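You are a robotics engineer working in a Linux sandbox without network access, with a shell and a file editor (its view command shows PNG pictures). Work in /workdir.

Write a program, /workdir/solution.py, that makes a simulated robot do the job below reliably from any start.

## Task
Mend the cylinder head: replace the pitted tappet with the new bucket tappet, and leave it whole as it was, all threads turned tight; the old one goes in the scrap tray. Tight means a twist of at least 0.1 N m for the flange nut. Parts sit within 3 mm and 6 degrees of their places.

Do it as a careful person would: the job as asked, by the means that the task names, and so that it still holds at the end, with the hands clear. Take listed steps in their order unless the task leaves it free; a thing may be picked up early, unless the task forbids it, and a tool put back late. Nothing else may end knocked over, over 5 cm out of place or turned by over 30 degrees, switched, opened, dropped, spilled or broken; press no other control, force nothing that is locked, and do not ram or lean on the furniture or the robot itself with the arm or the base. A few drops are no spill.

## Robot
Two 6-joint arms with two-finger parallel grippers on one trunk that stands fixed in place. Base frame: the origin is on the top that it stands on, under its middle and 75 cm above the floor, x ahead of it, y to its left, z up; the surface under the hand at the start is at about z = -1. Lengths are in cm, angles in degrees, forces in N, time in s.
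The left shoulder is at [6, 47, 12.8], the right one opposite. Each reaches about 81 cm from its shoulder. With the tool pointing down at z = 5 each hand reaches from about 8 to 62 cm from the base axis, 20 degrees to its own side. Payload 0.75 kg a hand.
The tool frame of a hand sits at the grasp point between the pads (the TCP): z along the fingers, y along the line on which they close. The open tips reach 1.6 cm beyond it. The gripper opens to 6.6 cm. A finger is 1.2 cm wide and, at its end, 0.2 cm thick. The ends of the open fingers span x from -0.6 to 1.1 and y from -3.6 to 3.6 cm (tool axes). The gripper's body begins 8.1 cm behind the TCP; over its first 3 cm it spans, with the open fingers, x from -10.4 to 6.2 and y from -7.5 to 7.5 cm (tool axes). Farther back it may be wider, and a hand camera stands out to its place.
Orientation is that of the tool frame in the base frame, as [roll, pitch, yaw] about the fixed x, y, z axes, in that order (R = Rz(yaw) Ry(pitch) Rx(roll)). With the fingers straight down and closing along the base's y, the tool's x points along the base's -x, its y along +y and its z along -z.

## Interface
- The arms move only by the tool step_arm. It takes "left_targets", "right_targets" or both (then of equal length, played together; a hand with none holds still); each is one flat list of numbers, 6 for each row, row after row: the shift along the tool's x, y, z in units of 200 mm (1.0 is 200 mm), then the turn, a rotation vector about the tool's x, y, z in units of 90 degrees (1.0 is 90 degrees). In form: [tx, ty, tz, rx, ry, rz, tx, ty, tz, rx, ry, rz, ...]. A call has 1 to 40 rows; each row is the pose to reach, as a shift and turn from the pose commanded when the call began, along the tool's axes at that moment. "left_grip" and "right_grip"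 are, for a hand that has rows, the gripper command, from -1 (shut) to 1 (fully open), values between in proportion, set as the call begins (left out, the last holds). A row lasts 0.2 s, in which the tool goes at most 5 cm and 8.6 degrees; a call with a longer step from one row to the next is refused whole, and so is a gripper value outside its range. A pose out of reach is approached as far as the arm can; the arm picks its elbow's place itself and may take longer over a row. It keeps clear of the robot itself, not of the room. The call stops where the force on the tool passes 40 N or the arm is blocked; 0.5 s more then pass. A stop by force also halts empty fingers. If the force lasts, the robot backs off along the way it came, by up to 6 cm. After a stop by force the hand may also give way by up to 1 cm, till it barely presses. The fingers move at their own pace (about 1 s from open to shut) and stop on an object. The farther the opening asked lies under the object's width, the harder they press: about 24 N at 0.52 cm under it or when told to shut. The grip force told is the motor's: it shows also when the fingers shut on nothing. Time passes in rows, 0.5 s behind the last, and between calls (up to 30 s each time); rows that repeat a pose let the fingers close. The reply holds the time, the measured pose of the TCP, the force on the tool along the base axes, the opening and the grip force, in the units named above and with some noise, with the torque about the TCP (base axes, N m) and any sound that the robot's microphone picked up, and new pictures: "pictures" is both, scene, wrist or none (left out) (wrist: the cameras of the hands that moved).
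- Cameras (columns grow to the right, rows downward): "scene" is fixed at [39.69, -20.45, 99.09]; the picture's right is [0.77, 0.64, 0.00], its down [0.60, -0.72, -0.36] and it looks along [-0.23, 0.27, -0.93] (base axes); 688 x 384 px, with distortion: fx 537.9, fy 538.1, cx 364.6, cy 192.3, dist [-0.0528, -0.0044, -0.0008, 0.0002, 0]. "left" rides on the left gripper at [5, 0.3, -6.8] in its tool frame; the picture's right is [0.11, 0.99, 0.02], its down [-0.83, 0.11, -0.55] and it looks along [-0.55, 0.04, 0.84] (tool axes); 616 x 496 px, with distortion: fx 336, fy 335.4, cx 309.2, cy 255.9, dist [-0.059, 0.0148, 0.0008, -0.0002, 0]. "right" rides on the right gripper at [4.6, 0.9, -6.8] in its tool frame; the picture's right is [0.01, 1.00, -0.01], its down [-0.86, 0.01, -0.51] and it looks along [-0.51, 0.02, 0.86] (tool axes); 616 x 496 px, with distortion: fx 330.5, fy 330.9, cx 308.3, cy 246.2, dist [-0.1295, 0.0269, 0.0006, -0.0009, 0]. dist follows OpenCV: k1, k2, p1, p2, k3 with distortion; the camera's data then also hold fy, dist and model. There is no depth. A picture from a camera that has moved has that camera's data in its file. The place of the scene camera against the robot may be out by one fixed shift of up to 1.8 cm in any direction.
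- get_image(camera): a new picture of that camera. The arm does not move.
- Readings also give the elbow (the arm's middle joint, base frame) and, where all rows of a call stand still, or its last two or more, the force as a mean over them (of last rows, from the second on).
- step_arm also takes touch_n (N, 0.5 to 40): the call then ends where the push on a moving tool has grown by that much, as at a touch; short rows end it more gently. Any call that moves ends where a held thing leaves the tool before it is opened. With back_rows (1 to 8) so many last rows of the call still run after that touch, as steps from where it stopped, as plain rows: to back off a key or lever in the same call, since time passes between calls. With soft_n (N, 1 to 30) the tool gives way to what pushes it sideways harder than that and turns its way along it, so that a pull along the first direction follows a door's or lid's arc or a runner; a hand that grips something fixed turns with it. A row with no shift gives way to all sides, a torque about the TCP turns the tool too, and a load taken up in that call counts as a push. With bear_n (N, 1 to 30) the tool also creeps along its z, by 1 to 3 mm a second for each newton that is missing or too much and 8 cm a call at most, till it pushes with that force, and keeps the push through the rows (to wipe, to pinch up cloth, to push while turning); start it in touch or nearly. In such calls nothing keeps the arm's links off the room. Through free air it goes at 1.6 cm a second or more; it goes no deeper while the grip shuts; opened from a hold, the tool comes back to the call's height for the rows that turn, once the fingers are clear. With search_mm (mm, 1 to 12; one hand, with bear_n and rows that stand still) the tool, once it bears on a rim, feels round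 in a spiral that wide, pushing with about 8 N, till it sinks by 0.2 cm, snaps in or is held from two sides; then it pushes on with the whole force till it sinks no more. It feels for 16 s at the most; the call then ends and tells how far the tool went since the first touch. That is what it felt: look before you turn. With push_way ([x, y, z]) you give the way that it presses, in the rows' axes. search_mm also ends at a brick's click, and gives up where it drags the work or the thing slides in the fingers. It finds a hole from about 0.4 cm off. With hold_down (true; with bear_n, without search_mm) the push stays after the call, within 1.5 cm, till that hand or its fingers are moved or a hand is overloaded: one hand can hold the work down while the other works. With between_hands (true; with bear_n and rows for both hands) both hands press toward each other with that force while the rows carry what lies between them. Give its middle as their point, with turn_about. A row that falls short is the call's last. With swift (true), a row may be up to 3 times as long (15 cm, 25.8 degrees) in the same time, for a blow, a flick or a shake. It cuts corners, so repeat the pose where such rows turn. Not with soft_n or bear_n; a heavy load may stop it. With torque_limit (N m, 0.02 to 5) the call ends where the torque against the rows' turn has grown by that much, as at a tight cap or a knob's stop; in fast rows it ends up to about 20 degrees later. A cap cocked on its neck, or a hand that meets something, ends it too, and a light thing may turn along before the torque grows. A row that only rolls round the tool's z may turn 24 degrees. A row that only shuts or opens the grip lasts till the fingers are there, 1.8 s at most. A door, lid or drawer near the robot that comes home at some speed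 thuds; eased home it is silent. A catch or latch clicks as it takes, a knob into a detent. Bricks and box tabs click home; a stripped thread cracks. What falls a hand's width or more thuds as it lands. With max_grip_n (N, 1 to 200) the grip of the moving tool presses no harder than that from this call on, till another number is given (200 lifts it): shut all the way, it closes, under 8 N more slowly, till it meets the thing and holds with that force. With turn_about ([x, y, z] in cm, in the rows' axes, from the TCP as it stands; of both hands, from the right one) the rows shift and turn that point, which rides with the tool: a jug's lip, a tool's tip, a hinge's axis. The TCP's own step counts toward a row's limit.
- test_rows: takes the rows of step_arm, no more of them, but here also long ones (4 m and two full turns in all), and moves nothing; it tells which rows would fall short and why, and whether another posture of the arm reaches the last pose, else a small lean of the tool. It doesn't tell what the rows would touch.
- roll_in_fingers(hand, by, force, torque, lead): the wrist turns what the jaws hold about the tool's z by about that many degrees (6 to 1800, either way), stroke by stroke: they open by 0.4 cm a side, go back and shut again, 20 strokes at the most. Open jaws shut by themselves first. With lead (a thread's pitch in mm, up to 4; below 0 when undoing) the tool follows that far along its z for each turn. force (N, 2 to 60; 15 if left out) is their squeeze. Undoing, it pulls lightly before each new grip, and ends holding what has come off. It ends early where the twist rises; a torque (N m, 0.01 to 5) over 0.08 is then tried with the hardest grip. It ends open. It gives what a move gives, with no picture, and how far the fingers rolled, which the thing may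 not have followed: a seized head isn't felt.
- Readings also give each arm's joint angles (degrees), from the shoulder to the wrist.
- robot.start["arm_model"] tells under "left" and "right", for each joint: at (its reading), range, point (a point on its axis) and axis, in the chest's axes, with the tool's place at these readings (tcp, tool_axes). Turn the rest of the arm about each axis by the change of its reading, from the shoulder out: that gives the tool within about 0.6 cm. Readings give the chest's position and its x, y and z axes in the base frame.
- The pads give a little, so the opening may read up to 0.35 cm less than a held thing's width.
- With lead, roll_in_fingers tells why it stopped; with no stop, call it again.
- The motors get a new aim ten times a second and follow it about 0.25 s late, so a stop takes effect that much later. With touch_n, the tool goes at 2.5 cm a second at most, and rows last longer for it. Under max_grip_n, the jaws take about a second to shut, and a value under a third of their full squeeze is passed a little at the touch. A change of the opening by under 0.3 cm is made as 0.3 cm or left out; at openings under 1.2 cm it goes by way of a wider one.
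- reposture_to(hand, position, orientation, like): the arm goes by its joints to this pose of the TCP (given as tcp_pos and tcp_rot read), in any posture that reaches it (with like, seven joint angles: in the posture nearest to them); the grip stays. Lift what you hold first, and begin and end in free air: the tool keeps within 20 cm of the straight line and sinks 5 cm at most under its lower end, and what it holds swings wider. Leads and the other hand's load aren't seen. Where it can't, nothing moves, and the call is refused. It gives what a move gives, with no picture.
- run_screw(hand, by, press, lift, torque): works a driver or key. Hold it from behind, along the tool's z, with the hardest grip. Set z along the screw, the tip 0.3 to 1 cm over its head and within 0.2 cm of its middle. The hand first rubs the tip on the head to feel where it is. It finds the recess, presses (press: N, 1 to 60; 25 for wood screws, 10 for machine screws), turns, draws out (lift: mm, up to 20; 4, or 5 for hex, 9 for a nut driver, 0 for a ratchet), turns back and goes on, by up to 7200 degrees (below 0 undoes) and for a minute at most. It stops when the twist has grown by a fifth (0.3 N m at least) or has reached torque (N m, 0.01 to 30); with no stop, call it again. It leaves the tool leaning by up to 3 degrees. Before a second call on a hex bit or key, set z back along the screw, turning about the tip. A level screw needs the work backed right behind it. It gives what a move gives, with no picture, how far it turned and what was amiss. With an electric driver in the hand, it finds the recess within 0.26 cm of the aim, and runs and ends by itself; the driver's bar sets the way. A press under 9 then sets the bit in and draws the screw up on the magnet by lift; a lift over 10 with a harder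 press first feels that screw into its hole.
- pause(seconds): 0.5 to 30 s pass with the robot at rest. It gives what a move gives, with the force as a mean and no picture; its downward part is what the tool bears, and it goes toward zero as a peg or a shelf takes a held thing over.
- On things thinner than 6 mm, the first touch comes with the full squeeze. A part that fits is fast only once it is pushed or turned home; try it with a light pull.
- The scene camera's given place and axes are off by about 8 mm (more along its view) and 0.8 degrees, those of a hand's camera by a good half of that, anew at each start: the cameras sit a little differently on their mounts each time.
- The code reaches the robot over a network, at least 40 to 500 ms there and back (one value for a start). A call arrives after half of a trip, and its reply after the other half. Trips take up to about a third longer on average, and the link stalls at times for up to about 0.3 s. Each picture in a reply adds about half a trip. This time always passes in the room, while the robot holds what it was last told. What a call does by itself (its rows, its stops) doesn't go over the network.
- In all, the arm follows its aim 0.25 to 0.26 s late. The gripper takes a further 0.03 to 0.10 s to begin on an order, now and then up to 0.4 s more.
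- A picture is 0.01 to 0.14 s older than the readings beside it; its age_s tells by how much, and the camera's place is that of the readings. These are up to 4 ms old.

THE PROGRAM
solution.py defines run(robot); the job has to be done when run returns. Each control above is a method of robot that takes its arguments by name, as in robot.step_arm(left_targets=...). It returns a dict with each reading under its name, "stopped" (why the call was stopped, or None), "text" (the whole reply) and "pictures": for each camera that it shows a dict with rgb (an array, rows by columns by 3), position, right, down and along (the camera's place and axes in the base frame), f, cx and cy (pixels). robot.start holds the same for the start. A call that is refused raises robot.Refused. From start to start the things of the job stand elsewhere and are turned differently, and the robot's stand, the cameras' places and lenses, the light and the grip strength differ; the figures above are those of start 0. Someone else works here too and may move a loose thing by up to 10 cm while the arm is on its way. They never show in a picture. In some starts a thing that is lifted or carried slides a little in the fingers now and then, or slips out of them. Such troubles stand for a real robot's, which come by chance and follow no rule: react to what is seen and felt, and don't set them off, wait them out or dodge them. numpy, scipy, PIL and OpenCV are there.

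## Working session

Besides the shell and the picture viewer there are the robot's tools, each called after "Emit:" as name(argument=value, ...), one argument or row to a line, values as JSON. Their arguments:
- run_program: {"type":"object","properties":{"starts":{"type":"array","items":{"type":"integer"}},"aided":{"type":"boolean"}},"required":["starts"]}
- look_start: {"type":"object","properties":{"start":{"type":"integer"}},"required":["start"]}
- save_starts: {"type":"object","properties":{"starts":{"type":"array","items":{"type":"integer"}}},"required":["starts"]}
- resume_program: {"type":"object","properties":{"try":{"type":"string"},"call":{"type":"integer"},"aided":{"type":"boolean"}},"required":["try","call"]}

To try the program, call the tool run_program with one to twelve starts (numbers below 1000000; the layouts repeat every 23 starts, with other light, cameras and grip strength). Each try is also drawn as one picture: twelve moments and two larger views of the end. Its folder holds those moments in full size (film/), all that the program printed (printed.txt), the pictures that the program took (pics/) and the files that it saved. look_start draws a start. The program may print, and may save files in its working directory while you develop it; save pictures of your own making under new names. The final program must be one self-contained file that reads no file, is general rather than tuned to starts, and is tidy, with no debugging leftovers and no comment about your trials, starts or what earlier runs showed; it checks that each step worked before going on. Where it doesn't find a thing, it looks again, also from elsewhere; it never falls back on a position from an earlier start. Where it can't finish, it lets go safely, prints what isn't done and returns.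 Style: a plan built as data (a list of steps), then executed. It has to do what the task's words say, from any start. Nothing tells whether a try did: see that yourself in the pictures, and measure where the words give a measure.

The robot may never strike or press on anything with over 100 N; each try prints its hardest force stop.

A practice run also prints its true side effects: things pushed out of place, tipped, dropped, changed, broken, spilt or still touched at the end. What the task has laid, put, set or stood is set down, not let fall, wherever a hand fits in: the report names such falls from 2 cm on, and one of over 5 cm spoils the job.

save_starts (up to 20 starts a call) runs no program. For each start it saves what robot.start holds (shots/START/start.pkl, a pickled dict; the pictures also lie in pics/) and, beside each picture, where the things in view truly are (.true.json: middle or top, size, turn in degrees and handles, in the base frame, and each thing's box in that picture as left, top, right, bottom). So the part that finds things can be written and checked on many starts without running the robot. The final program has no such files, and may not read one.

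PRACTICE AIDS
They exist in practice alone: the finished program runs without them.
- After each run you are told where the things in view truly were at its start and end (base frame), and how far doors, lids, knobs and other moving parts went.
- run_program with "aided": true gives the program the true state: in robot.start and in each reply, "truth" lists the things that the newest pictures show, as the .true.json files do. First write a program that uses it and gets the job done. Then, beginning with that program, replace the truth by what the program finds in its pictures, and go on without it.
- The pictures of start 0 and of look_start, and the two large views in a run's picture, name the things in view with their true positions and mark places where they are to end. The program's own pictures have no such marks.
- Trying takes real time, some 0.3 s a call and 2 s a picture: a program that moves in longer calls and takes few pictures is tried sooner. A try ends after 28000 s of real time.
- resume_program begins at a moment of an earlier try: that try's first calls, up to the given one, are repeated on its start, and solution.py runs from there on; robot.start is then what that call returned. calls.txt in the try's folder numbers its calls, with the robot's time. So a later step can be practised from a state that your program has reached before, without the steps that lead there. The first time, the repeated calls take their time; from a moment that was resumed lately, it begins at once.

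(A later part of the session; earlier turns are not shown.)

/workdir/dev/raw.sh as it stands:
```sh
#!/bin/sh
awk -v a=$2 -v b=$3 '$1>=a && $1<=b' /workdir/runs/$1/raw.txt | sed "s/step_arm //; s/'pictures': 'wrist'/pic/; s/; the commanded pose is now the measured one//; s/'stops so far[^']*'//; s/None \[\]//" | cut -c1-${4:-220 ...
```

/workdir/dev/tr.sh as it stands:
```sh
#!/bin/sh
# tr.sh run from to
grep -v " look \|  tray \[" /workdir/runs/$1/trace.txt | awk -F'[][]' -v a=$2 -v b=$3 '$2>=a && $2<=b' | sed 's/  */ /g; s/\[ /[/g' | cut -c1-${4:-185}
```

Emit:
run_program(
  starts=[0,3,8,14,18,21],
  aided=true,
)

```text
start 0: the program ran to its end; ended at 1344 s after 434 calls; force stops 1, the hardest at 42 N; side effects: none; picture: runs/024_start0/film.png
truly, at the start (base frame, cm): bucket tappet middle [13.3, -15.1, 7.9], turned 93.0 degrees; bucket tappet middle [13.1, -11.4, 7.9], turned 93.0 degrees; bucket tappet middle [29.9, 6.3, 0.3], turned 49.0 degrees; bucket tappet middle [12.5, 1.7, 7.9], turned 93.0 degrees; bucket tappet middle [12.4, 5.4, 7.9], turned 93.0 degrees; camshaft middle [12.9, -6.4, 10.8], turned 93.0 degrees; cam bearing cap middle [13.0, -9.1, 11.5], turned 93.0 degrees; cam bearing cap middle [12.6, -0.6, 11.5], turned 93.0 degrees; flange nut middle [15.1, -9.0, 13.2], turned -100.0 degrees; flange nut middle [10.9, -9.1, 13.1], turned -119.0 degrees; flange nut middle [14.7, -0.5, 13.0], turned 93.0 degrees; flange nut middle [10.5, -0.7, 13.0], turned 93.0 degrees; pitted tappet middle [12.7, -3.0, 7.9], turned 93.0 degrees; scrap tray top [8.6, 18.5, -0.6], turned 167.0 degrees; camshaft rest middle [24.3, -37.2, 1.1], turned 73.0 degrees; red scrap tray middle [8.6, 18.5, 0.3], turned -13.0 degrees
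truly, at the end (base frame, cm): bucket tappet middle [13.3, -15.1, 7.9], turned 93.0 degrees; bucket tappet middle [13.1, -11.4, 7.9], turned 93.0 degrees; bucket tappet middle [16.4, 13.9, 0.3], turned -2.0 degrees; bucket tappet middle [12.5, 1.7, 7.9], turned 93.0 degrees; bucket tappet middle [12.4, 5.4, 7.9], turned 93.0 degrees; camshaft middle [12.9, -6.4, 10.8], turned 93.0 degrees; cam bearing cap middle [13.0, -9.0, 11.5], turned 93.0 degrees; cam bearing cap middle [17.2, -23.7, -0.1], turned 121.0 degrees; flange nut middle [15.1, -9.0, 13.2], turned -100.0 degrees; flange nut middle [10.9, -9.1, 13.1], turned -119.0 degrees; flange nut middle [15.3, -16.5, 8.8], turned 48.0 degrees; flange nut middle [9.9, -16.1, 8.8], turned -92.0 degrees; pitted tappet middle [12.7, -3.0, 7.9], turned 93.0 degrees; scrap tray top [7.7, 18.7, -0.6], turned 164.0 degrees; camshaft rest middle [24.3, -37.3, 1.1], turned 73.0 degrees; red scrap tray middle [7.7, 18.7, 0.3], turned -16.0 degrees

start 3: the program ran to its end; ended at 1393 s after 416 calls; force stops 0; side effects: ch tappet5 on the floor; picture: runs/024_start3/film.png
truly, at the start (base frame, cm): bucket tappet middle [16.2, 3.9, 8.3], turned -98.0 degrees; bucket tappet middle [15.1, -4.8, 8.3], turned -98.0 degrees; bucket tappet middle [14.6, -8.6, 8.3], turned -98.0 degrees; bucket tappet middle [-8.1, -35.3, 0.3], turned 86.0 degrees; bucket tappet middle [13.4, -17.3, 8.3], turned -98.0 degrees; camshaft middle [15.0, -5.1, 11.4], turned -98.0 degrees; cam bearing cap middle [15.4, -2.4, 12.1], turned -98.0 degrees; cam bearing cap middle [14.3, -11.1, 12.1], turned -98.0 degrees; flange nut middle [13.2, -2.1, 13.7], turned 127.0 degrees; flange nut middle [17.6, -2.7, 13.7],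 turned -98.0 degrees; flange nut middle [12.1, -10.8, 13.7], turned 79.0 degrees; flange nut middle [16.4, -11.4, 13.8], turned -71.0 degrees; pitted tappet middle [13.9, -13.6, 8.3], turned -98.0 degrees; scrap tray top [16.2, -29.4, -0.6], turned -107.0 degrees; red scrap tray middle [16.2, -29.4, 0.2], turned 73.0 degrees; shampoo bottle middle [38.4, 79.9, 5.1], turned -98.0 degrees
truly, at the end (base frame, cm): bucket tappet middle [16.2, 3.9, 8.3], turned -98.0 degrees; bucket tappet middle [15.1, -4.8, 8.3], turned -98.0 degrees; bucket tappet middle [14.6, -8.6, 8.3], turned -98.0 degrees; bucket tappet middle [13.4, -17.3, 8.3], turned -98.0 degrees; camshaft middle [15.0, -5.1, 11.4], turned -98.0 degrees; cam bearing cap middle [30.5, -38.0, -0.1], turned -66.0 degrees; cam bearing cap middle [14.3, -11.1, 12.1], turned -98.0 degrees; flange nut middle [4.6, -26.8, -0.3], turned -70.0 degrees; flange nut middle [8.8, -17.3, 9.3], turned 172.0 degrees; flange nut middle [12.1, -10.8, 13.7], turned 79.0 degrees; flange nut middle [16.4, -11.4, 13.8], turned -71.0 degrees; pitted tappet middle [13.9, -13.6, 8.3], turned -98.0 degrees; scrap tray top [16.2, -29.4, -0.6], turned -107.0 degrees; red scrap tray middle [16.2, -29.4, 0.2], turned 73.0 degrees; camshaft rest middle [10.2, 25.1, 1.2], turned -75.0 degrees; cylinder head leaflet middle [42.9, -2.0, 13.4], turned -93.0 degrees

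start 8: the program ran to its end; ended at 959 s after 315 calls; force stops 0; side effects: none; picture: runs/024_start8/film.png
truly, at the start (base frame, cm): bucket tappet middle [15.5, -10.5, 9.0], turned 85.0 degrees; bucket tappet middle [15.9, -5.5, 9.0], turned 85.0 degrees; bucket tappet middle [16.2, -1.7, 9.0], turned 85.0 degrees; bucket tappet middle [24.2, -2.1, 1.1], turned 38.0 degrees; bucket tappet middle [16.9, 7.0, 9.0], turned 85.0 degrees; camshaft middle [15.9, -5.2, 12.0], turned 85.0 degrees; cam bearing cap middle [15.7, -8.0, 12.8], turned 85.0 degrees; cam bearing cap middle [16.4, 0.7, 12.8], turned 85.0 degrees; flange nut middle [17.9, -8.2, 14.3], turned 85.0 degrees; flange nut middle [13.5, -7.8, 14.3], turned 85.0 degrees; flange nut middle [18.6, 0.6, 14.5], turned -55.0 degrees; flange nut middle [14.2, 0.9, 14.4], turned -37.0 degrees; pitted tappet middle [16.6, 3.2, 9.0], turned 85.0 degrees; scrap tray top [28.7, 19.0, 0.2], turned 22.0 degrees; red scrap tray middle [28.7, 19.0, 1.0], turned -158.0 degrees; camshaft rest middle [29.8, -29.0, 1.8], turned 98.0 degrees
truly, at the end (base frame, cm): bucket tappet middle [15.2, -14.2, 9.0], turned 85.0 degrees; bucket tappet middle [16.2, -1.7, 9.0], turned 85.0 degrees; bucket tappet middle [20.1, -28.6, 1.1], turned 18.0 degrees; camshaft middle [15.9, -5.1, 12.0], turned 85.0 degrees; cam bearing cap middle [15.7, -8.0, 12.8], turned 85.0 degrees; cam bearing cap middle [17.3, 24.7, 0.7], turned 27.0 degrees; flange nut middle [17.9, -8.2, 14.3], turned 85.0 degrees; flange nut middle [13.5, -7.8, 14.3], turned 85.0 degrees; flange nut middle [14.3, 5.3, 10.0], turned 102.0 degrees; flange nut middle [19.1, 2.3, 9.9], turned -66.0 degrees; pitted tappet middle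 [16.6, 3.2, 9.0], turned 85.0 degrees; scrap tray top [28.7, 19.0, 0.2], turned 22.0 degrees; camshaft rest middle [29.8, -29.0, 1.8], turned 98.0 degrees; red scrap tray middle [28.7, 19.0, 1.0], turned -158.0 degrees

start 14: the program ran to its end; ended at 1352 s after 478 calls; force stops 15, the hardest at 59 N; side effects: ch tappet5 on the floor; ch rest was pushed out of place; cam head leaflet is still touched; picture: runs/024_start14/film.png
truly, at the start (base frame, cm): bucket tappet middle [14.5, 4.6, 9.1], turned -90.0 degrees; bucket tappet middle [4.4, -26.4, 1.2], turned -151.0 degrees; bucket tappet middle [14.4, -12.8, 9.1], turned -90.0 degrees; bucket tappet middle [14.4, -16.5, 9.1], turned -90.0 degrees; camshaft middle [14.5, -4.4, 12.1], turned -90.0 degrees; cam bearing cap middle [14.5, -1.6, 12.9], turned -90.0 degrees; cam bearing cap middle [14.4, -10.3, 12.9], turned -90.0 degrees; flange nut middle [12.3, -1.6, 14.4], turned -90.0 degrees; flange nut middle [16.7, -1.6, 14.5], turned 116.0 degrees; flange nut middle [12.3, -10.3, 14.5], turned 109.0 degrees; flange nut middle [16.6, -10.3, 14.4], turned -90.0 degrees; pitted tappet middle [14.5, -4.1, 9.1], turned -90.0 degrees; scrap tray top [15.1, -28.6, 0.3], turned -13.0 degrees; red scrap tray middle [15.1, -28.6, 1.2], turned 167.0 degrees; cylinder head leaflet middle [34.9, -5.6, 14.0], turned -90.0 degrees
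truly, at the end (base frame, cm): bucket tappet middle [14.5, 4.6, 9.1], turned -90.0 degrees; bucket tappet middle [14.5, -12.8, 9.1], turned -90.0 degrees; bucket tappet middle [14.4, -16.5, 9.1], turned -90.0 degrees; camshaft middle [14.5, -4.5, 12.1], turned -90.0 degrees; cam bearing cap middle [30.5, -39.7, 0.8], turned 105.0 degrees; cam bearing cap middle [14.4, -10.3, 12.9], turned -91.0 degrees; flange nut middle [0.3, 11.5, 0.6], turned 35.0 degrees; flange nut middle [11.6, -13.5, 10.1], turned 90.0 degrees; flange nut middle [12.3, -10.3, 14.5], turned 109.0 degrees; flange nut middle [16.6, -10.3, 14.4], turned -90.0 degrees; pitted tappet middle [14.5, -4.1, 9.1], turned -90.0 degrees; scrap tray top [15.1, -28.6, 0.3], turned -13.0 degrees; cylinder head leaflet middle [12.8, 17.9, 11.5], turned -20.0 degrees; red scrap tray middle [15.1, -28.6, 1.2], turned 167.0 degrees; camshaft rest middle [-3.4, 27.7, 2.0], turned -26.0 degrees

start 18: the program ran to its end; ended at 1149 s after 355 calls; force stops 0; side effects: none; picture: runs/024_start18/film.png
truly, at the start (base frame, cm): bucket tappet middle [14.1, -13.5, 8.7], turned 88.0 degrees; bucket tappet middle [14.2, -9.7, 8.7], turned 88.0 degrees; bucket tappet middle [14.6, -1.0, 8.7], turned 88.0 degrees; bucket tappet middle [31.3, 18.1, 0.7], turned 122.0 degrees; camshaft middle [14.4, -4.5, 11.7], turned 88.0 degrees; cam bearing cap middle [14.3, -7.2, 12.4], turned 88.0 degrees; cam bearing cap middle [14.7, 1.5, 12.4], turned 88.0 degrees; flange nut middle [16.5, -7.3, 14.0], turned 88.0 degrees; flange nut middle [12.2, -7.2, 14.1], turned 14.0 degrees; flange nut middle [16.9, 1.4, 14.0], turned 88.0 degrees; pitted tappet middle [14.9, 7.7, 8.7], turned 88.0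 degrees; scrap tray top [17.9, 27.5, -0.2], turned -82.0 degrees; red scrap tray middle [17.9, 27.5, 0.7], turned 98.0 degrees; camshaft rest middle [29.3, -35.4, 1.4], turned 80.0 degrees
truly, at the end (base frame, cm): bucket tappet middle [14.1, -13.5, 8.7], turned 88.0 degrees; bucket tappet middle [14.2, -9.7, 8.7], turned 88.0 degrees; bucket tappet middle [14.6, -1.0, 8.7], turned 88.0 degrees; bucket tappet middle [14.8, 4.0, 8.7], turned 88.0 degrees; bucket tappet middle [20.2, 29.7, 1.3], turned -117.0 degrees; camshaft middle [14.4, -4.5, 11.7], turned 88.0 degrees; cam bearing cap middle [14.3, -7.2, 12.4], turned 88.0 degrees; cam bearing cap middle [4.4, 19.4, 0.3], turned 26.0 degrees; flange nut middle [16.5, -7.3, 14.0], turned 88.0 degrees; flange nut middle [12.2, -7.2, 14.1], turned 14.0 degrees; flange nut middle [24.5, 4.7, 0.3], turned 166.0 degrees; flange nut middle [-3.2, 11.9, 0.2], turned -19.0 degrees; pitted tappet middle [14.9, 7.7, 8.7], turned 88.0 degrees; scrap tray top [17.9, 27.5, -0.2], turned -81.0 degrees; camshaft rest middle [29.3, -35.4, 1.4], turned 80.0 degrees; red scrap tray middle [17.9, 27.5, 0.7], turned 99.0 degrees

start 21: the program ran to its end; ended at 1425 s after 466 calls; force stops 2, the hardest at 56 N; side effects: ch tappet5 on the floor; picture: runs/024_start21/film.png
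truly, at the start (base frame, cm): bucket tappet middle [12.6, 9.7, 8.0], turned -86.0 degrees; bucket tappet middle [12.8, 6.2, 8.0], turned -86.0 degrees; bucket tappet middle [13.2, 1.5, 8.0], turned -86.0 degrees; bucket tappet middle [13.4, -2.0, 8.0], turned -86.0 degrees; bucket tappet middle [5.4, -24.3, 0.5], turned 38.0 degrees; camshaft middle [13.2, 1.2, 10.8], turned -86.0 degrees; cam bearing cap middle [13.0, 3.8, 11.5], turned -86.0 degrees; cam bearing cap middle [13.6, -4.4, 11.5], turned -86.0 degrees; flange nut middle [10.9, 3.7, 13.0], turned 128.0 degrees; flange nut middle [15.0, 4.0, 12.9], turned -86.0 degrees; flange nut middle [11.5, -4.5, 13.0], turned 37.0 degrees; flange nut middle [15.7, -4.2, 13.0], turned 27.0 degrees; pitted tappet middle [13.8, -6.7, 8.0], turned -86.0 degrees; scrap tray top [17.2, -23.9, -0.4], turned 85.0 degrees; red scrap tray middle [17.2, -23.9, 0.4], turned -95.0 degrees; cylinder head leaflet middle [39.3, 13.6, 12.9], turned -98.0 degrees
truly, at the end (base frame, cm): bucket tappet middle [12.6, 9.7, 8.0], turned -86.0 degrees; bucket tappet middle [12.8, 6.2, 8.0], turned -86.0 degrees; bucket tappet middle [13.2, 1.5, 8.0], turned -86.0 degrees; bucket tappet middle [13.4, -2.0, 8.0], turned -86.0 degrees; bucket tappet middle [-8.3, 30.5, -73.3], turned -91.0 degrees; camshaft middle [13.2, 1.1, 10.8], turned -86.0 degrees; cam bearing cap middle [19.4, 22.8, 0.1], turned -2.0 degrees; cam bearing cap middle [13.6, -4.4, 11.5], turned -86.0 degrees; flange nut middle [9.4, 24.5, -0.1], turned 167.0 degrees; flange nut middle [17.3, 0.3, 8.9], turned -163.0 degrees; flange nut middle [11.5, -4.5, 13.0], turned 37.0 degrees; flange nut middle [15.7, -4.2, 13.0], turned 28.0 degrees; pitted tappet middle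 [13.8, -6.7, 8.0], turned -86.0 degrees; scrap tray top [17.2, -23.9, -0.4], turned 85.0 degrees; red scrap tray middle [17.2, -23.9, 0.4], turned -95.0 degrees; cylinder head leaflet middle [39.3, 13.6, 12.9], turned -98.0 degrees
```

```bash
cd /workdir; for k in 0 3 8 14 18 21; do echo "== $k"; grep "DROPPED\|RESULT\|GAVE\|TROUBLE\|SHORT\|END" runs/024_start$k/trace.txt | sed 's/  */ /g' | cut -c1-120 | uniq -f1 | head -30;  grep "passed its limit" runs/024_start$k/raw.txt | cut -d' ' -f1 | tr '\n' ' '; done
```

```text
== 0
[81] TROUBLE the fingers came off the third nut
[162] TROUBLE the fingers came off the fourth nut
[203] DROPPED third nut [([20.4, -26.9, -0.4], -148.0, 0)]
[229] RESULT third nut [ 23.81 -18.81 0.12] [([23.8, -18.8, -0.4], 53.0, 0)]
[238] DROPPED second bearing cap [([0.2, -28.7, -0.2], 171.0, 90)]
[249] TROUBLE the second bearing cap slipped out of the fingers
[270] RESULT second bearing cap [ 14.4 -25.26 0.68] [([14.4, -25.4, -0.1], -40.0, 0)]
[271] TROUBLE the fourth nut is no longer where it was
[285] DROPPED fourth nut []
[323] RESULT fourth nut [ 4.02 -20.54 0.15] [([4.4, -20.8, -0.4], 113.0, 0)]
[332] DROPPED second bearing cap [([17.2, -23.7, -0.1], 121.0, 0)]
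[335] RESULT second bearing cap [ 17.19 -23.63 0.71] [([17.2, -23.7, -0.1], 121.0, 0)]
[348] DROPPED new tappet [([19.8, 12.3, 0.5], -50.0, 90)]
[374] RESULT new tappet [20.19 14.92 1.32] [([20.0, 14.7, 0.3], -119.0, 180)]
[384] DROPPED third nut [([15.1, -9.0, 13.2], -100.0, 0)]
[391] TROUBLE the third nut lies out of reach
[391] GAVE UP the third nut lies out of reach
[401] DROPPED fourth nut [([9.9, -16.1, 8.8], -92.0, 95)]
[418] TROUBLE the fourth nut lies out of reach
[418] GAVE UP the fourth nut lies out of reach
[429] DROPPED new tappet [([16.4, 13.9, 0.3], -2.0, 0)]
[433] RESULT new tappet [16.58 14.2 1.38] [([16.4, 13.9, 0.3], -2.0, 0)]
[434] END cpu 142.38
313 == 3
[171] DROPPED first nut [([8.8, -30.5, -0.2], 44.0, 95)]
[203] RESULT first nut [ 7.84 -25. 0.46] [([8.4, -24.8, -0.3], -52.0, 0)]
[211] DROPPED first bearing cap [([36.9, -36.6, -0.1], -62.0, 0)]
[214] RESULT first bearing cap [ 36.04 -37.09 0.92] [([36.9, -36.6, -0.1], -62.0, 0)]
[225] DROPPED second nut [([5.6, -22.0, -0.3], -36.0, 180)]
[254] TROUBLE the second nut does not stand where it was put
[279] RESULT second nut [ 1.87 -20.85 0.48] [([2.3, -20.6, -0.3], 159.0, 0)]
[287] DROPPED first bearing cap [([34.6, -45.1, -0.1], 82.0, 180)]
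[316] RESULT first bearing cap [ 29.67 -38.44 0.94] [([30.5, -38.0, -0.1], -66.0, 0)]
[324] DROPPED new tappet [([6.1, -34.5, 0.3], -176.0, 180)]
[328] RESULT new tappet [ 5.32 -34.46 1.82] [([6.1, -34.5, 0.3], -176.0, 180)]
[336] DROPPED first nut [([17.8, -16.7, 9.2], -101.0, 0)]
[350] RESULT first nut [ 4.08 -26.97 0.38] [([4.6, -26.8, -0.3], -70.0, 0)]
[359] DROPPED second nut [([8.8, -17.3, 9.3], 172.0, 95)]
[361] TROUBLE the second nut lies out of reach
[361] GAVE UP the second nut lies out of reach
[371] DROPPED new tappet [([13.4, -17.3, 8.3], -98.0, 0)]
[414] TROUBLE the new tappet lies out of reach
[414] GAVE UP the new tappet lies out of reach
[416] END cpu 172.59
== 8
[147] DROPPED third nut []
[177] RESULT third nut [ 6.33 14.86 0.91] [([6.7, 14.6, 0.4], -141.0, 0)]
[185] DROPPED second bearing cap [([24.9, 37.5, 0.7], 91.0, 0)]
[188] RESULT second bearing cap [24.13 38.21 1.42] [([24.9, 37.5, 0.7], 91.0, 0)]
[196] DROPPED fourth nut [([13.8, 16.2, 0.4], 147.0, 180)]
[226] RESULT fourth nut [12.59 17.14 0.9 ] [([13.1, 16.7, 0.4], 52.0, 0)]
[234] DROPPED second bearing cap [([12.9, 26.1, 0.6], 26.0, 90)]
[252] RESULT second bearing cap [16.68 25.13 1.39] [([17.3, 24.7, 0.7], 27.0, 0)]
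[263] DROPPED new tappet [([19.5, -19.4, 1.1], -2.0, 0)]
[266] RESULT new tappet [ 19.79 -19.28 2.26] [([19.5, -19.4, 1.1], -2.0, 0)]
[275] DROPPED third nut [([14.3, 5.3, 10.0], 102.0, 95)]
[277] TROUBLE the third nut lies out of reach
[277] GAVE UP the third nut lies out of reach
[290] DROPPED fourth nut [([19.1, 2.3, 9.9], -66.0, 0)]
[300] TROUBLE the fourth nut lies out of reach
[300] GAVE UP the fourth nut lies out of reach
[310] DROPPED new tappet [([20.1, -28.6, 1.1], 18.0, 0)]
[314] RESULT new tappet [ 20.47 -28.39 2.23] [([20.1, -28.6, 1.1], 18.0, 0)]
[315] END cpu 92.75
== 14
[156] DROPPED first nut [([4.5, -20.9, 0.7], -176.0, 100)]
[184] SHORT [ 0.1 -0.02 -6.58] None
[187] TROUBLE the right hand does not get where it should
[188] SHORT [ 0.1 -0.02 -6.58] None
[191] TROUBLE the right hand does not get where it should
[192] SHORT [ 0.1 -0.02 -6.58] None
[193] SHORT [ 0.1 -0.02 -6.57] None
[195] SHORT [ 0.1 -0.01 -6.57] None
[195] TROUBLE the right hand does not get where it should
[196] SHORT [ 0.1 -0.01 -6.57] None
[199] TROUBLE the right hand does not get where it should
[199] GAVE UP the right hand does not get where it should
[200] SHORT [ 0.1 -0.01 -6.57] None
[219] DROPPED first bearing cap [([38.4, -41.5, 0.8], 160.0, 180)]
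[307] TROUBLE the first bearing cap does not come to stand upright
[335] RESULT first bearing cap [ 31.84 -40.5 1.92] [([32.1, -41.0, 0.8], -54.0, 0)]
[343] DROPPED second nut [([-7.8, -15.5, 0.6], 16.0, 0)]
[346] RESULT second nut [ -8.13 -15.49 1.57] [([-7.8, -15.5, 0.6], 16.0, 0)]
[355] DROPPED first bearing cap [([-1.4, -19.9, 0.8], 165.0, 90)]
[375] RESULT first bearing cap [ 30.16 -39.4 1.88] [([30.5, -39.7, 0.8], 105.0, 0)]
[383] DROPPED new tappet [([14.4, -16.5, 9.1], -90.0, 0)]
[396] SHORT [-2.48 -1.41 -2.37] stopped in row 20 (left hand): the force on the tool passed its limit at 44 N (the readi
[398] SHORT [-0.95 -0.69 -2.34] stopped in row 7 (left hand): the force on the tool passed its limit at 46 N (the readin
[400] SHORT [-0.88 -0.96 -2.94] stopped in row 6 (left hand): the force on the tool passed its limit at 44 N (the readin
[402] SHORT [-0.54 -0.71 -2.61] stopped in row 7 (left hand): the force on the tool passed its limit at 50 N (the readin
[403] TROUBLE the left hand does not get where it should
[416] SHORT [-0.38 0.17 -4.64] stopped in row 26 (left hand): the force on the tool passed its limit at 57 N (the readin
[418] SHORT [-0.24 -0.18 -4.62] stopped in row 9 (left hand): the force on the tool passed its limit at 57 N (the readin
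[420] SHORT [ 0.1 -0.01 -4.2 ] stopped in row 9 (left hand): the force on the tool passed its limit at 57 N (the reading
[422] SHORT [ 0.01 0.01 -3.98] stopped in row 9 (left hand): the force on the tool passed its limit at 56 N (the reading
396 398 400 402 416 418 420 422 437 439 441 454 456 458 460 == 18
[137] TROUBLE the fingers came off the fourth nut
[176] DROPPED third nut [([24.5, 4.7, 0.3], 166.0, 95)]
[184] TROUBLE the third nut lies out of reach
[184] GAVE UP the third nut lies out of reach
[193] DROPPED second bearing cap [([7.3, 25.8, 0.3], -166.0, 180)]
[223] RESULT second bearing cap [24.43 15.36 1.52] [([24.2, 15.2, 0.3], 42.0, 0)]
[231] DROPPED fourth nut [([-2.7, 12.1, 0.2], -18.0, 98)]
[254] TROUBLE the fourth nut lies out of reach
[254] GAVE UP the fourth nut lies out of reach
[263] DROPPED second bearing cap [([-0.6, 14.2, 0.3], -153.0, 90)]
[308] RESULT second bearing cap [ 4.65 19.37 1.38] [([4.4, 19.4, 0.3], 26.0, 0)]
[319] DROPPED new tappet [([34.5, 15.7, 0.7], -135.0, 180)]
[322] RESULT new tappet [34.66 15.97 2.33] [([34.5, 15.7, 0.7], -135.0, 180)]
[332] DROPPED new tappet [([20.3, 29.7, 1.3], -117.0, 90)]
[353] TROUBLE the new tappet lies out of reach
[353] GAVE UP the new tappet lies out of reach
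[355] END cpu 130.51
== 21
[175] DROPPED first nut [([13.5, 22.5, -0.1], 95.0, 0)]
[179] RESULT first nut [17.27 14.58 0.25] [([16.8, 14.3, -0.1], 58.0, 0)]
[187] DROPPED first bearing cap [([-0.5, 15.1, 0.0], 63.0, 90)]
[222] RESULT first bearing cap [ 8.51 21.15 0.81] [([8.1, 20.8, 0.1], -148.0, 0)]
[231] DROPPED second nut [([15.2, 18.1, -0.1], -45.0, 95)]
[250] TROUBLE the second nut does not stand where it was put
[286] RESULT second nut [ 0.65 16.48 0.35] [([0.2, 16.2, -0.1], -121.0, 0)]
[297] DROPPED first bearing cap [([11.4, 23.7, 0.1], -96.0, 180)]
[369] RESULT first bearing cap [19.76 22.92 0.79] [([19.4, 22.8, 0.1], -2.0, 0)]
[381] DROPPED new tappet [([13.4, -2.0, 8.0], -86.0, 0)]
[409] TROUBLE the new tappet lies out of reach
[409] GAVE UP the new tappet lies out of reach
[422] DROPPED first nut [([16.4, 7.3, 8.8], 165.0, 0)]
[438] RESULT first nut [ 9.87 24.73 0.23] [([9.4, 24.5, -0.1], 167.0, 0)]
[447] DROPPED second nut [([17.3, 0.3, 8.9], -163.0, 92)]
[464] TROUBLE the second nut lies out of reach
[464] GAVE UP the second nut lies out of reach
[466] END cpu 165.84
196 281 
```

```bash
cd /workdir && dev/tr.sh 024_start14 176 184 170; dev/raw.sh 024_start14 183 184 330; echo; dev/tr.sh 024_start14 383 397 150; dev/raw.sh 024_start14 396 396 200
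```

```text
[176] sight first nut at [42.43 -38.95 0.96] tilt 96.0 ERR [0.17 0.09 0.14] 27 ttilt 100 score 0.59 moved [0.11 -0.13 -0.03]
[177] sight first nut at [42.43 -38.94 0.93] tilt 96.0 ERR [0.15 0.09 0.16] 28 ttilt 100 score 0.61 moved [0.01 0.01 -0.03]
[181] hold first nut at [42.43 -39.03 0.88] tilt 96.1 ERR [0.13 0.1 0.21] 30 ttilt 100 score 0.59 slid [-0.03 0.01 0.05] [-0.03 0.12 -0.73]
[182] free_place first nut [4.18 17.39 1.82] 92.26 tilt 28.06 room 5.14 cost 1.36
[182] route right [3.84 16.65 8.13] 64.68 cost 1.29 top 18.33 55
[184] SHORT [0.1 -0.02 -6.58] None
183 right {} 450.0 [27.28, -17.86, 18.34] [-170.7, 5.1, -138.9] [-5.1, -12.2, -0.9] [-0.12, 0.38, 0.07] 1.56 32.9 
184 right {pic} 455.2 [4.01, 16.99, 15.11] [-175.0, 37.4, -109.1] [-2.3, 15.3, 5.6] [-0.39, 0.04, -0.16] 1.56 33.5 None ["right hand out of reach, approached as far as the arm can: row 23 (row 23: the arm would meet the robot's body; short by 3.2 cm and 2.0 degrees)"]

[383] DROPPED new tappet [([14.4, -16.5, 9.1], -90.0, 0)]
[383] STEP recover new tappet
[383] route right [3.14 -22.23 20.38] 160.0 cost 0.01 top 20.38 13
[384] candidate new tappet 0.18 [6.9 -16.28 0.34] 90.0
[384] candidate new tappet 0.17 [13.2 -24.38 0.34] 90.0
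[384] candidate new tappet 0.09 [11.7 -24.08 0.34] 90.0
[384] route right [4.64 -15.86 8.26] 0.0 cost 0.02 top 20.27 33
[385] recognise new tappet at [8.08 -14.56 1.79] tilt 90.0 ERR [7.39 -1.96 6.19] ttilt 0 scores [(0, 0.26), (90, 0.48), (90, 0.43)]
[385] route right [14.44 -25.69 8.41] -60.0 cost 0.07 top 17.41 28
[386] recognise new tappet at [11.78 -24.43 1.8 ] tilt 90.0 ERR [-8.16 -5.97 5.08] ttilt 0 scores [(0, 0.26), (90, 0.48), (90, 0.51)]
[386] route right [11.75 -26.73 8.72] 100.0 cost 0.17 top 17.44 41
[388] verdict new tappet at [11.59 -24.9 1.84] tilt 90.0 ERR [9.38 3.86 5.77] ttilt 0 scores [(0, -30, 0.24), (90, -9, 0.36), (90, -10, 0.36)]
[388] route right [12.22 -22.67 20.38] 100.0 cost 0.08 top 20.38 8
[389] candidate new tappet 0.13 [9.8 -3.98 9.6 ] 90.0
[389] candidate new tappet 0.11 [11.9 -33.38 0.34] 90.0
[389] candidate new tappet 0.09 [10.4 -33.08 0.34] 90.0
[389] route right [9.19 -3.76 17.86] 120.0 cost 0.01 top 20.34 11
[390] recognise new tappet at [10.23 -2.6 11.12] tilt 90.0 ERR [1.56 5.1 -1.48] ttilt 0 scores [(0, 0.16), (90, 0.35), (90, 0.35)]
[390] route right [13.4 -32.39 8.41] 20.0 cost 0.09 top 19.41 30
[391] recognise new tappet at [13.03 -34.23 1.8 ] tilt 90.0 ERR [4.15 -16.55 9.31] ttilt 0 scores [(0, 0.26), (90, 0.42), (90, 0.42)]
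[391] route right [6.37 -8.93 20.4 ] 20.0 cost 0.05 top 20.4 19
[392] candidate new tappet 0.28 [7. -15.12 0.34] 90.0
[392] candidate new tappet 0.14 [2.2 6.48 0.34] 90.0
[392] candidate new tappet 0.08 [-3.2 -1.02 0.34] 90.0
[392] route right [4.74 -14.7 8.26] 0.0 cost 0.01 top 20.26 13
[393] recognise new tappet at [8.08 -16. 1.79] tilt 90.0 ERR [7.43 0.4 6.19] ttilt 0 scores [(0, 0.37), (90, 0.42), (90, 0.41)]
[393] route right [24. -36. 28.] 0.0 cost 0.04 top 28.0 20
[394] route left [1.1 9.19 9.43] 100.0 cost 0.05 top 27.8 51
[396] SHORT [-2.48 -1.41 -2.37] stopped in row 20 (left hand): the force on the tool passed its limit at 44 N (the readings are from after the stop); 
[397] route left [1.1 9.19 9.43] 100.0 cost 0.03 top 14.03 7
396 left {'left_grip': 1.0, pic} 1046.1 [3.32, 9.9, 11.7] [176.2, -21.4, -66.8] [-3.8, -7.7, 1.1] [-0.28, -0.15, -0.1] 6.56 0.1 stopped in row 20 (left hand): the force on the tool passed its limit at
```

View /workdir/runs/024_start14/film.png

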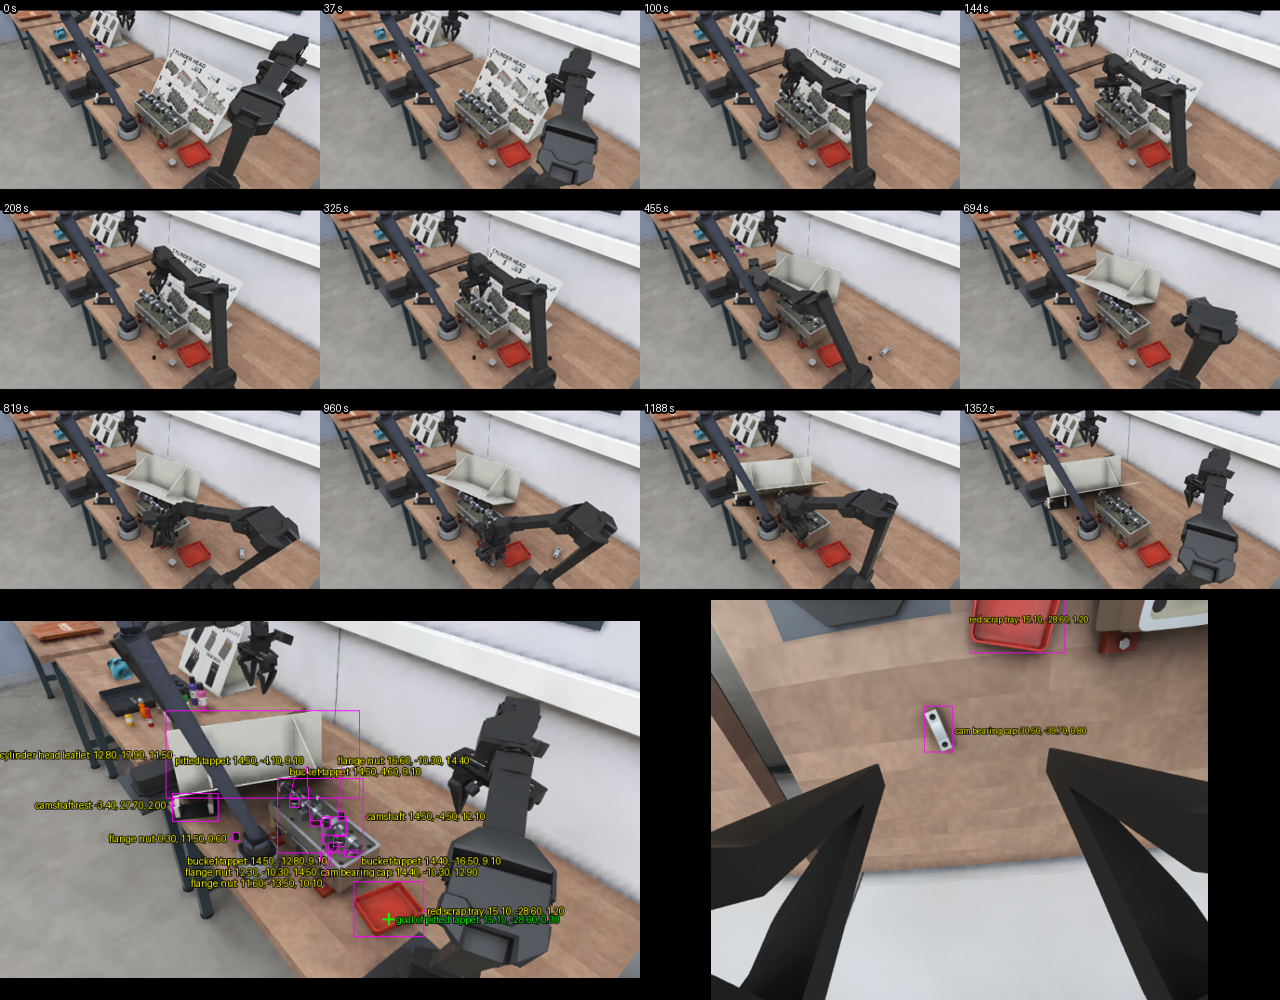

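```bash
cd /workdir && grep " route " runs/022_start*/trace.txt runs/024_start*/trace.txt | sed 's/  */ /g; s/runs.//; s/.trace.txt:/ /' | awk '{for(i=1;i<=NF;i++) if($i=="cost") c=$(i+1); if(c>0.55) print}' | grep -v "024_start14\|022_start22\|022_start17" | cut -c1-110 | head -40; dev/tr.sh 024_start0 309 314 150;  dev/raw.sh 024_start0 312 313 200; dev/tr.sh 024_start21 190 197 150; dev/raw.sh 024_start21 195 196 200; dev/tr.sh 024_start21 278 282 150; dev/raw.sh 024_start21 280 281 200
```

```text
022_start15 [273] route left [16.5 -5.79 16.64] -94.12 cost 0.58 top 28.27 23
022_start15 [282] route left [14.77 14.77 17.24] -100.0 cost 0.81 top 17.45 13
024_start18 [235] route left [-10.46 20.94 7.18] -140.0 cost 0.56 top 7.43 19
024_start18 [243] route left [-11.61 27.84 7.17] 100.0 cost 1.17 top 30.17 70
024_start21 [305] route left [17.25 26.66 7.02] -156.52 cost 0.59 top 7.02 24
024_start3 [29] route right [ -6.52 -32.77 6.16] -120.0 cost 0.63 top 29.16 61
024_start3 [321] route right [ 2. -27. 9.31] 120.0 cost 0.67 top 21.68 45
024_start3 [403] route left [25.69 2.75 8.38] -180.0 cost 1.18 top 14.27 40
[314] hold fourth nut at [26.16 -48.48 -0.22] tilt 95.0 ERR [0.27 -0.25 -0.01] -6 ttilt 95 score 0.49 slid [0.06 0. -0.07] [-0.97 -0.92 -2.93]
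312 right {} 850.0 [26.96, -47.5, 0.77] [-177.3, -32.6, -109.2] [4.9, 4.6, 36.4] [1.56, 1.15, -0.02] 2.6 1.7 
313 right {} 851.1 [26.96, -47.49, 0.8] [-177.4, -32.7, -108.9] [-0.2, 0.0, 7.2] [0.77, 0.04, 0.02] 2.55 1.5 stopped in row 2 (right hand): the force on the tool passed its limit at 42 N (the readings
[190] verdict first bearing cap at [-0.16 15.33 -0.04] tilt 90.0 ERR [-0.23 -0.15 -0.09] -179 ttilt 90 scores [(0, -22, 0.31), (0, 12, 0.45), (90, 61,
[190] fetch first bearing cap left cost 1.31 yaw -117.04 lean 90.0
[190] route left [-0.3 15.07 5.11] -117.04 cost 0.08 top 18.11 22
[191] sight first bearing cap at [-0.19 15.32 -0.13] tilt 90.0 ERR [-0.24 -0.11 -0.08] 180 ttilt 90 score 0.66 moved [-0.04 -0.01 -0.09]
[192] sight first bearing cap at [-0.2 15.31 -0.17] tilt 90.0 ERR [-0.25 -0.11 -0.04] -180 ttilt 90 score 0.62 moved [-0. -0.01 -0.05]
[197] hold first bearing cap at [-0.2 15.32 -0.12] tilt 86.3 ERR [-0.28 -0.21 -0.09] 77 ttilt 90 score 0.63 slid [0.01 0. -0.11] [-1.06 -3.66 -0.26]
195 left {} 475.8 [-0.46, 15.5, 2.04] [-176.6, 0.1, 69.6] [-9.9, -3.3, 37.2] [-1.23, -3.52, 0.69] 6.59 0.1 
196 left {} 476.8 [-0.48, 15.51, 2.08] [-176.5, 0.2, 69.6] [-0.3, -3.0, 1.6] [0.25, -0.33, 0.05] 6.59 0.0 stopped in row 2 (left hand): the force on the tool passed its limit at 47 N (the readings are
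[278] free_place second nut [-0.35 17.03 0.51] -156.8 tilt 24.05 room 7.79 cost 4.54
[278] route left [0.51 16.92 6.76] 173.26 cost 0.07 top 13.73 23
[279] hold second nut at [0.15 17.19 5.61] tilt 23.3 ERR [-0. -0.01 -0.02] -10 ttilt 27 score 0.64 slid [0.08 -0.01 0.03] [-2.22 -1.08 1.8 ]
[281] press [0.06 -0.32 1.81] [1.2 -3.8 1.3] stopped in row 5 (left hand): the force on the tool passed its limit at 56 N (the readings are from after
280 left {} 759.9 [0.18, 16.23, 4.14] [-177.4, 38.5, 1.1] [4.8, 10.0, 29.7] [-1.78, -1.94, 1.19] 1.39 29.2 None ['hardest press of base, trunk or arm so far: 58 N', ]
281 left {} 761.3 [0.23, 16.16, 4.12] [-178.1, 38.4, 0.7] [1.2, -3.8, 1.3] [-0.15, -0.5, -0.05] 1.39 29.1 stopped in row 5 (left hand): the force on the tool passed its limit at 56 N (the readings are
```

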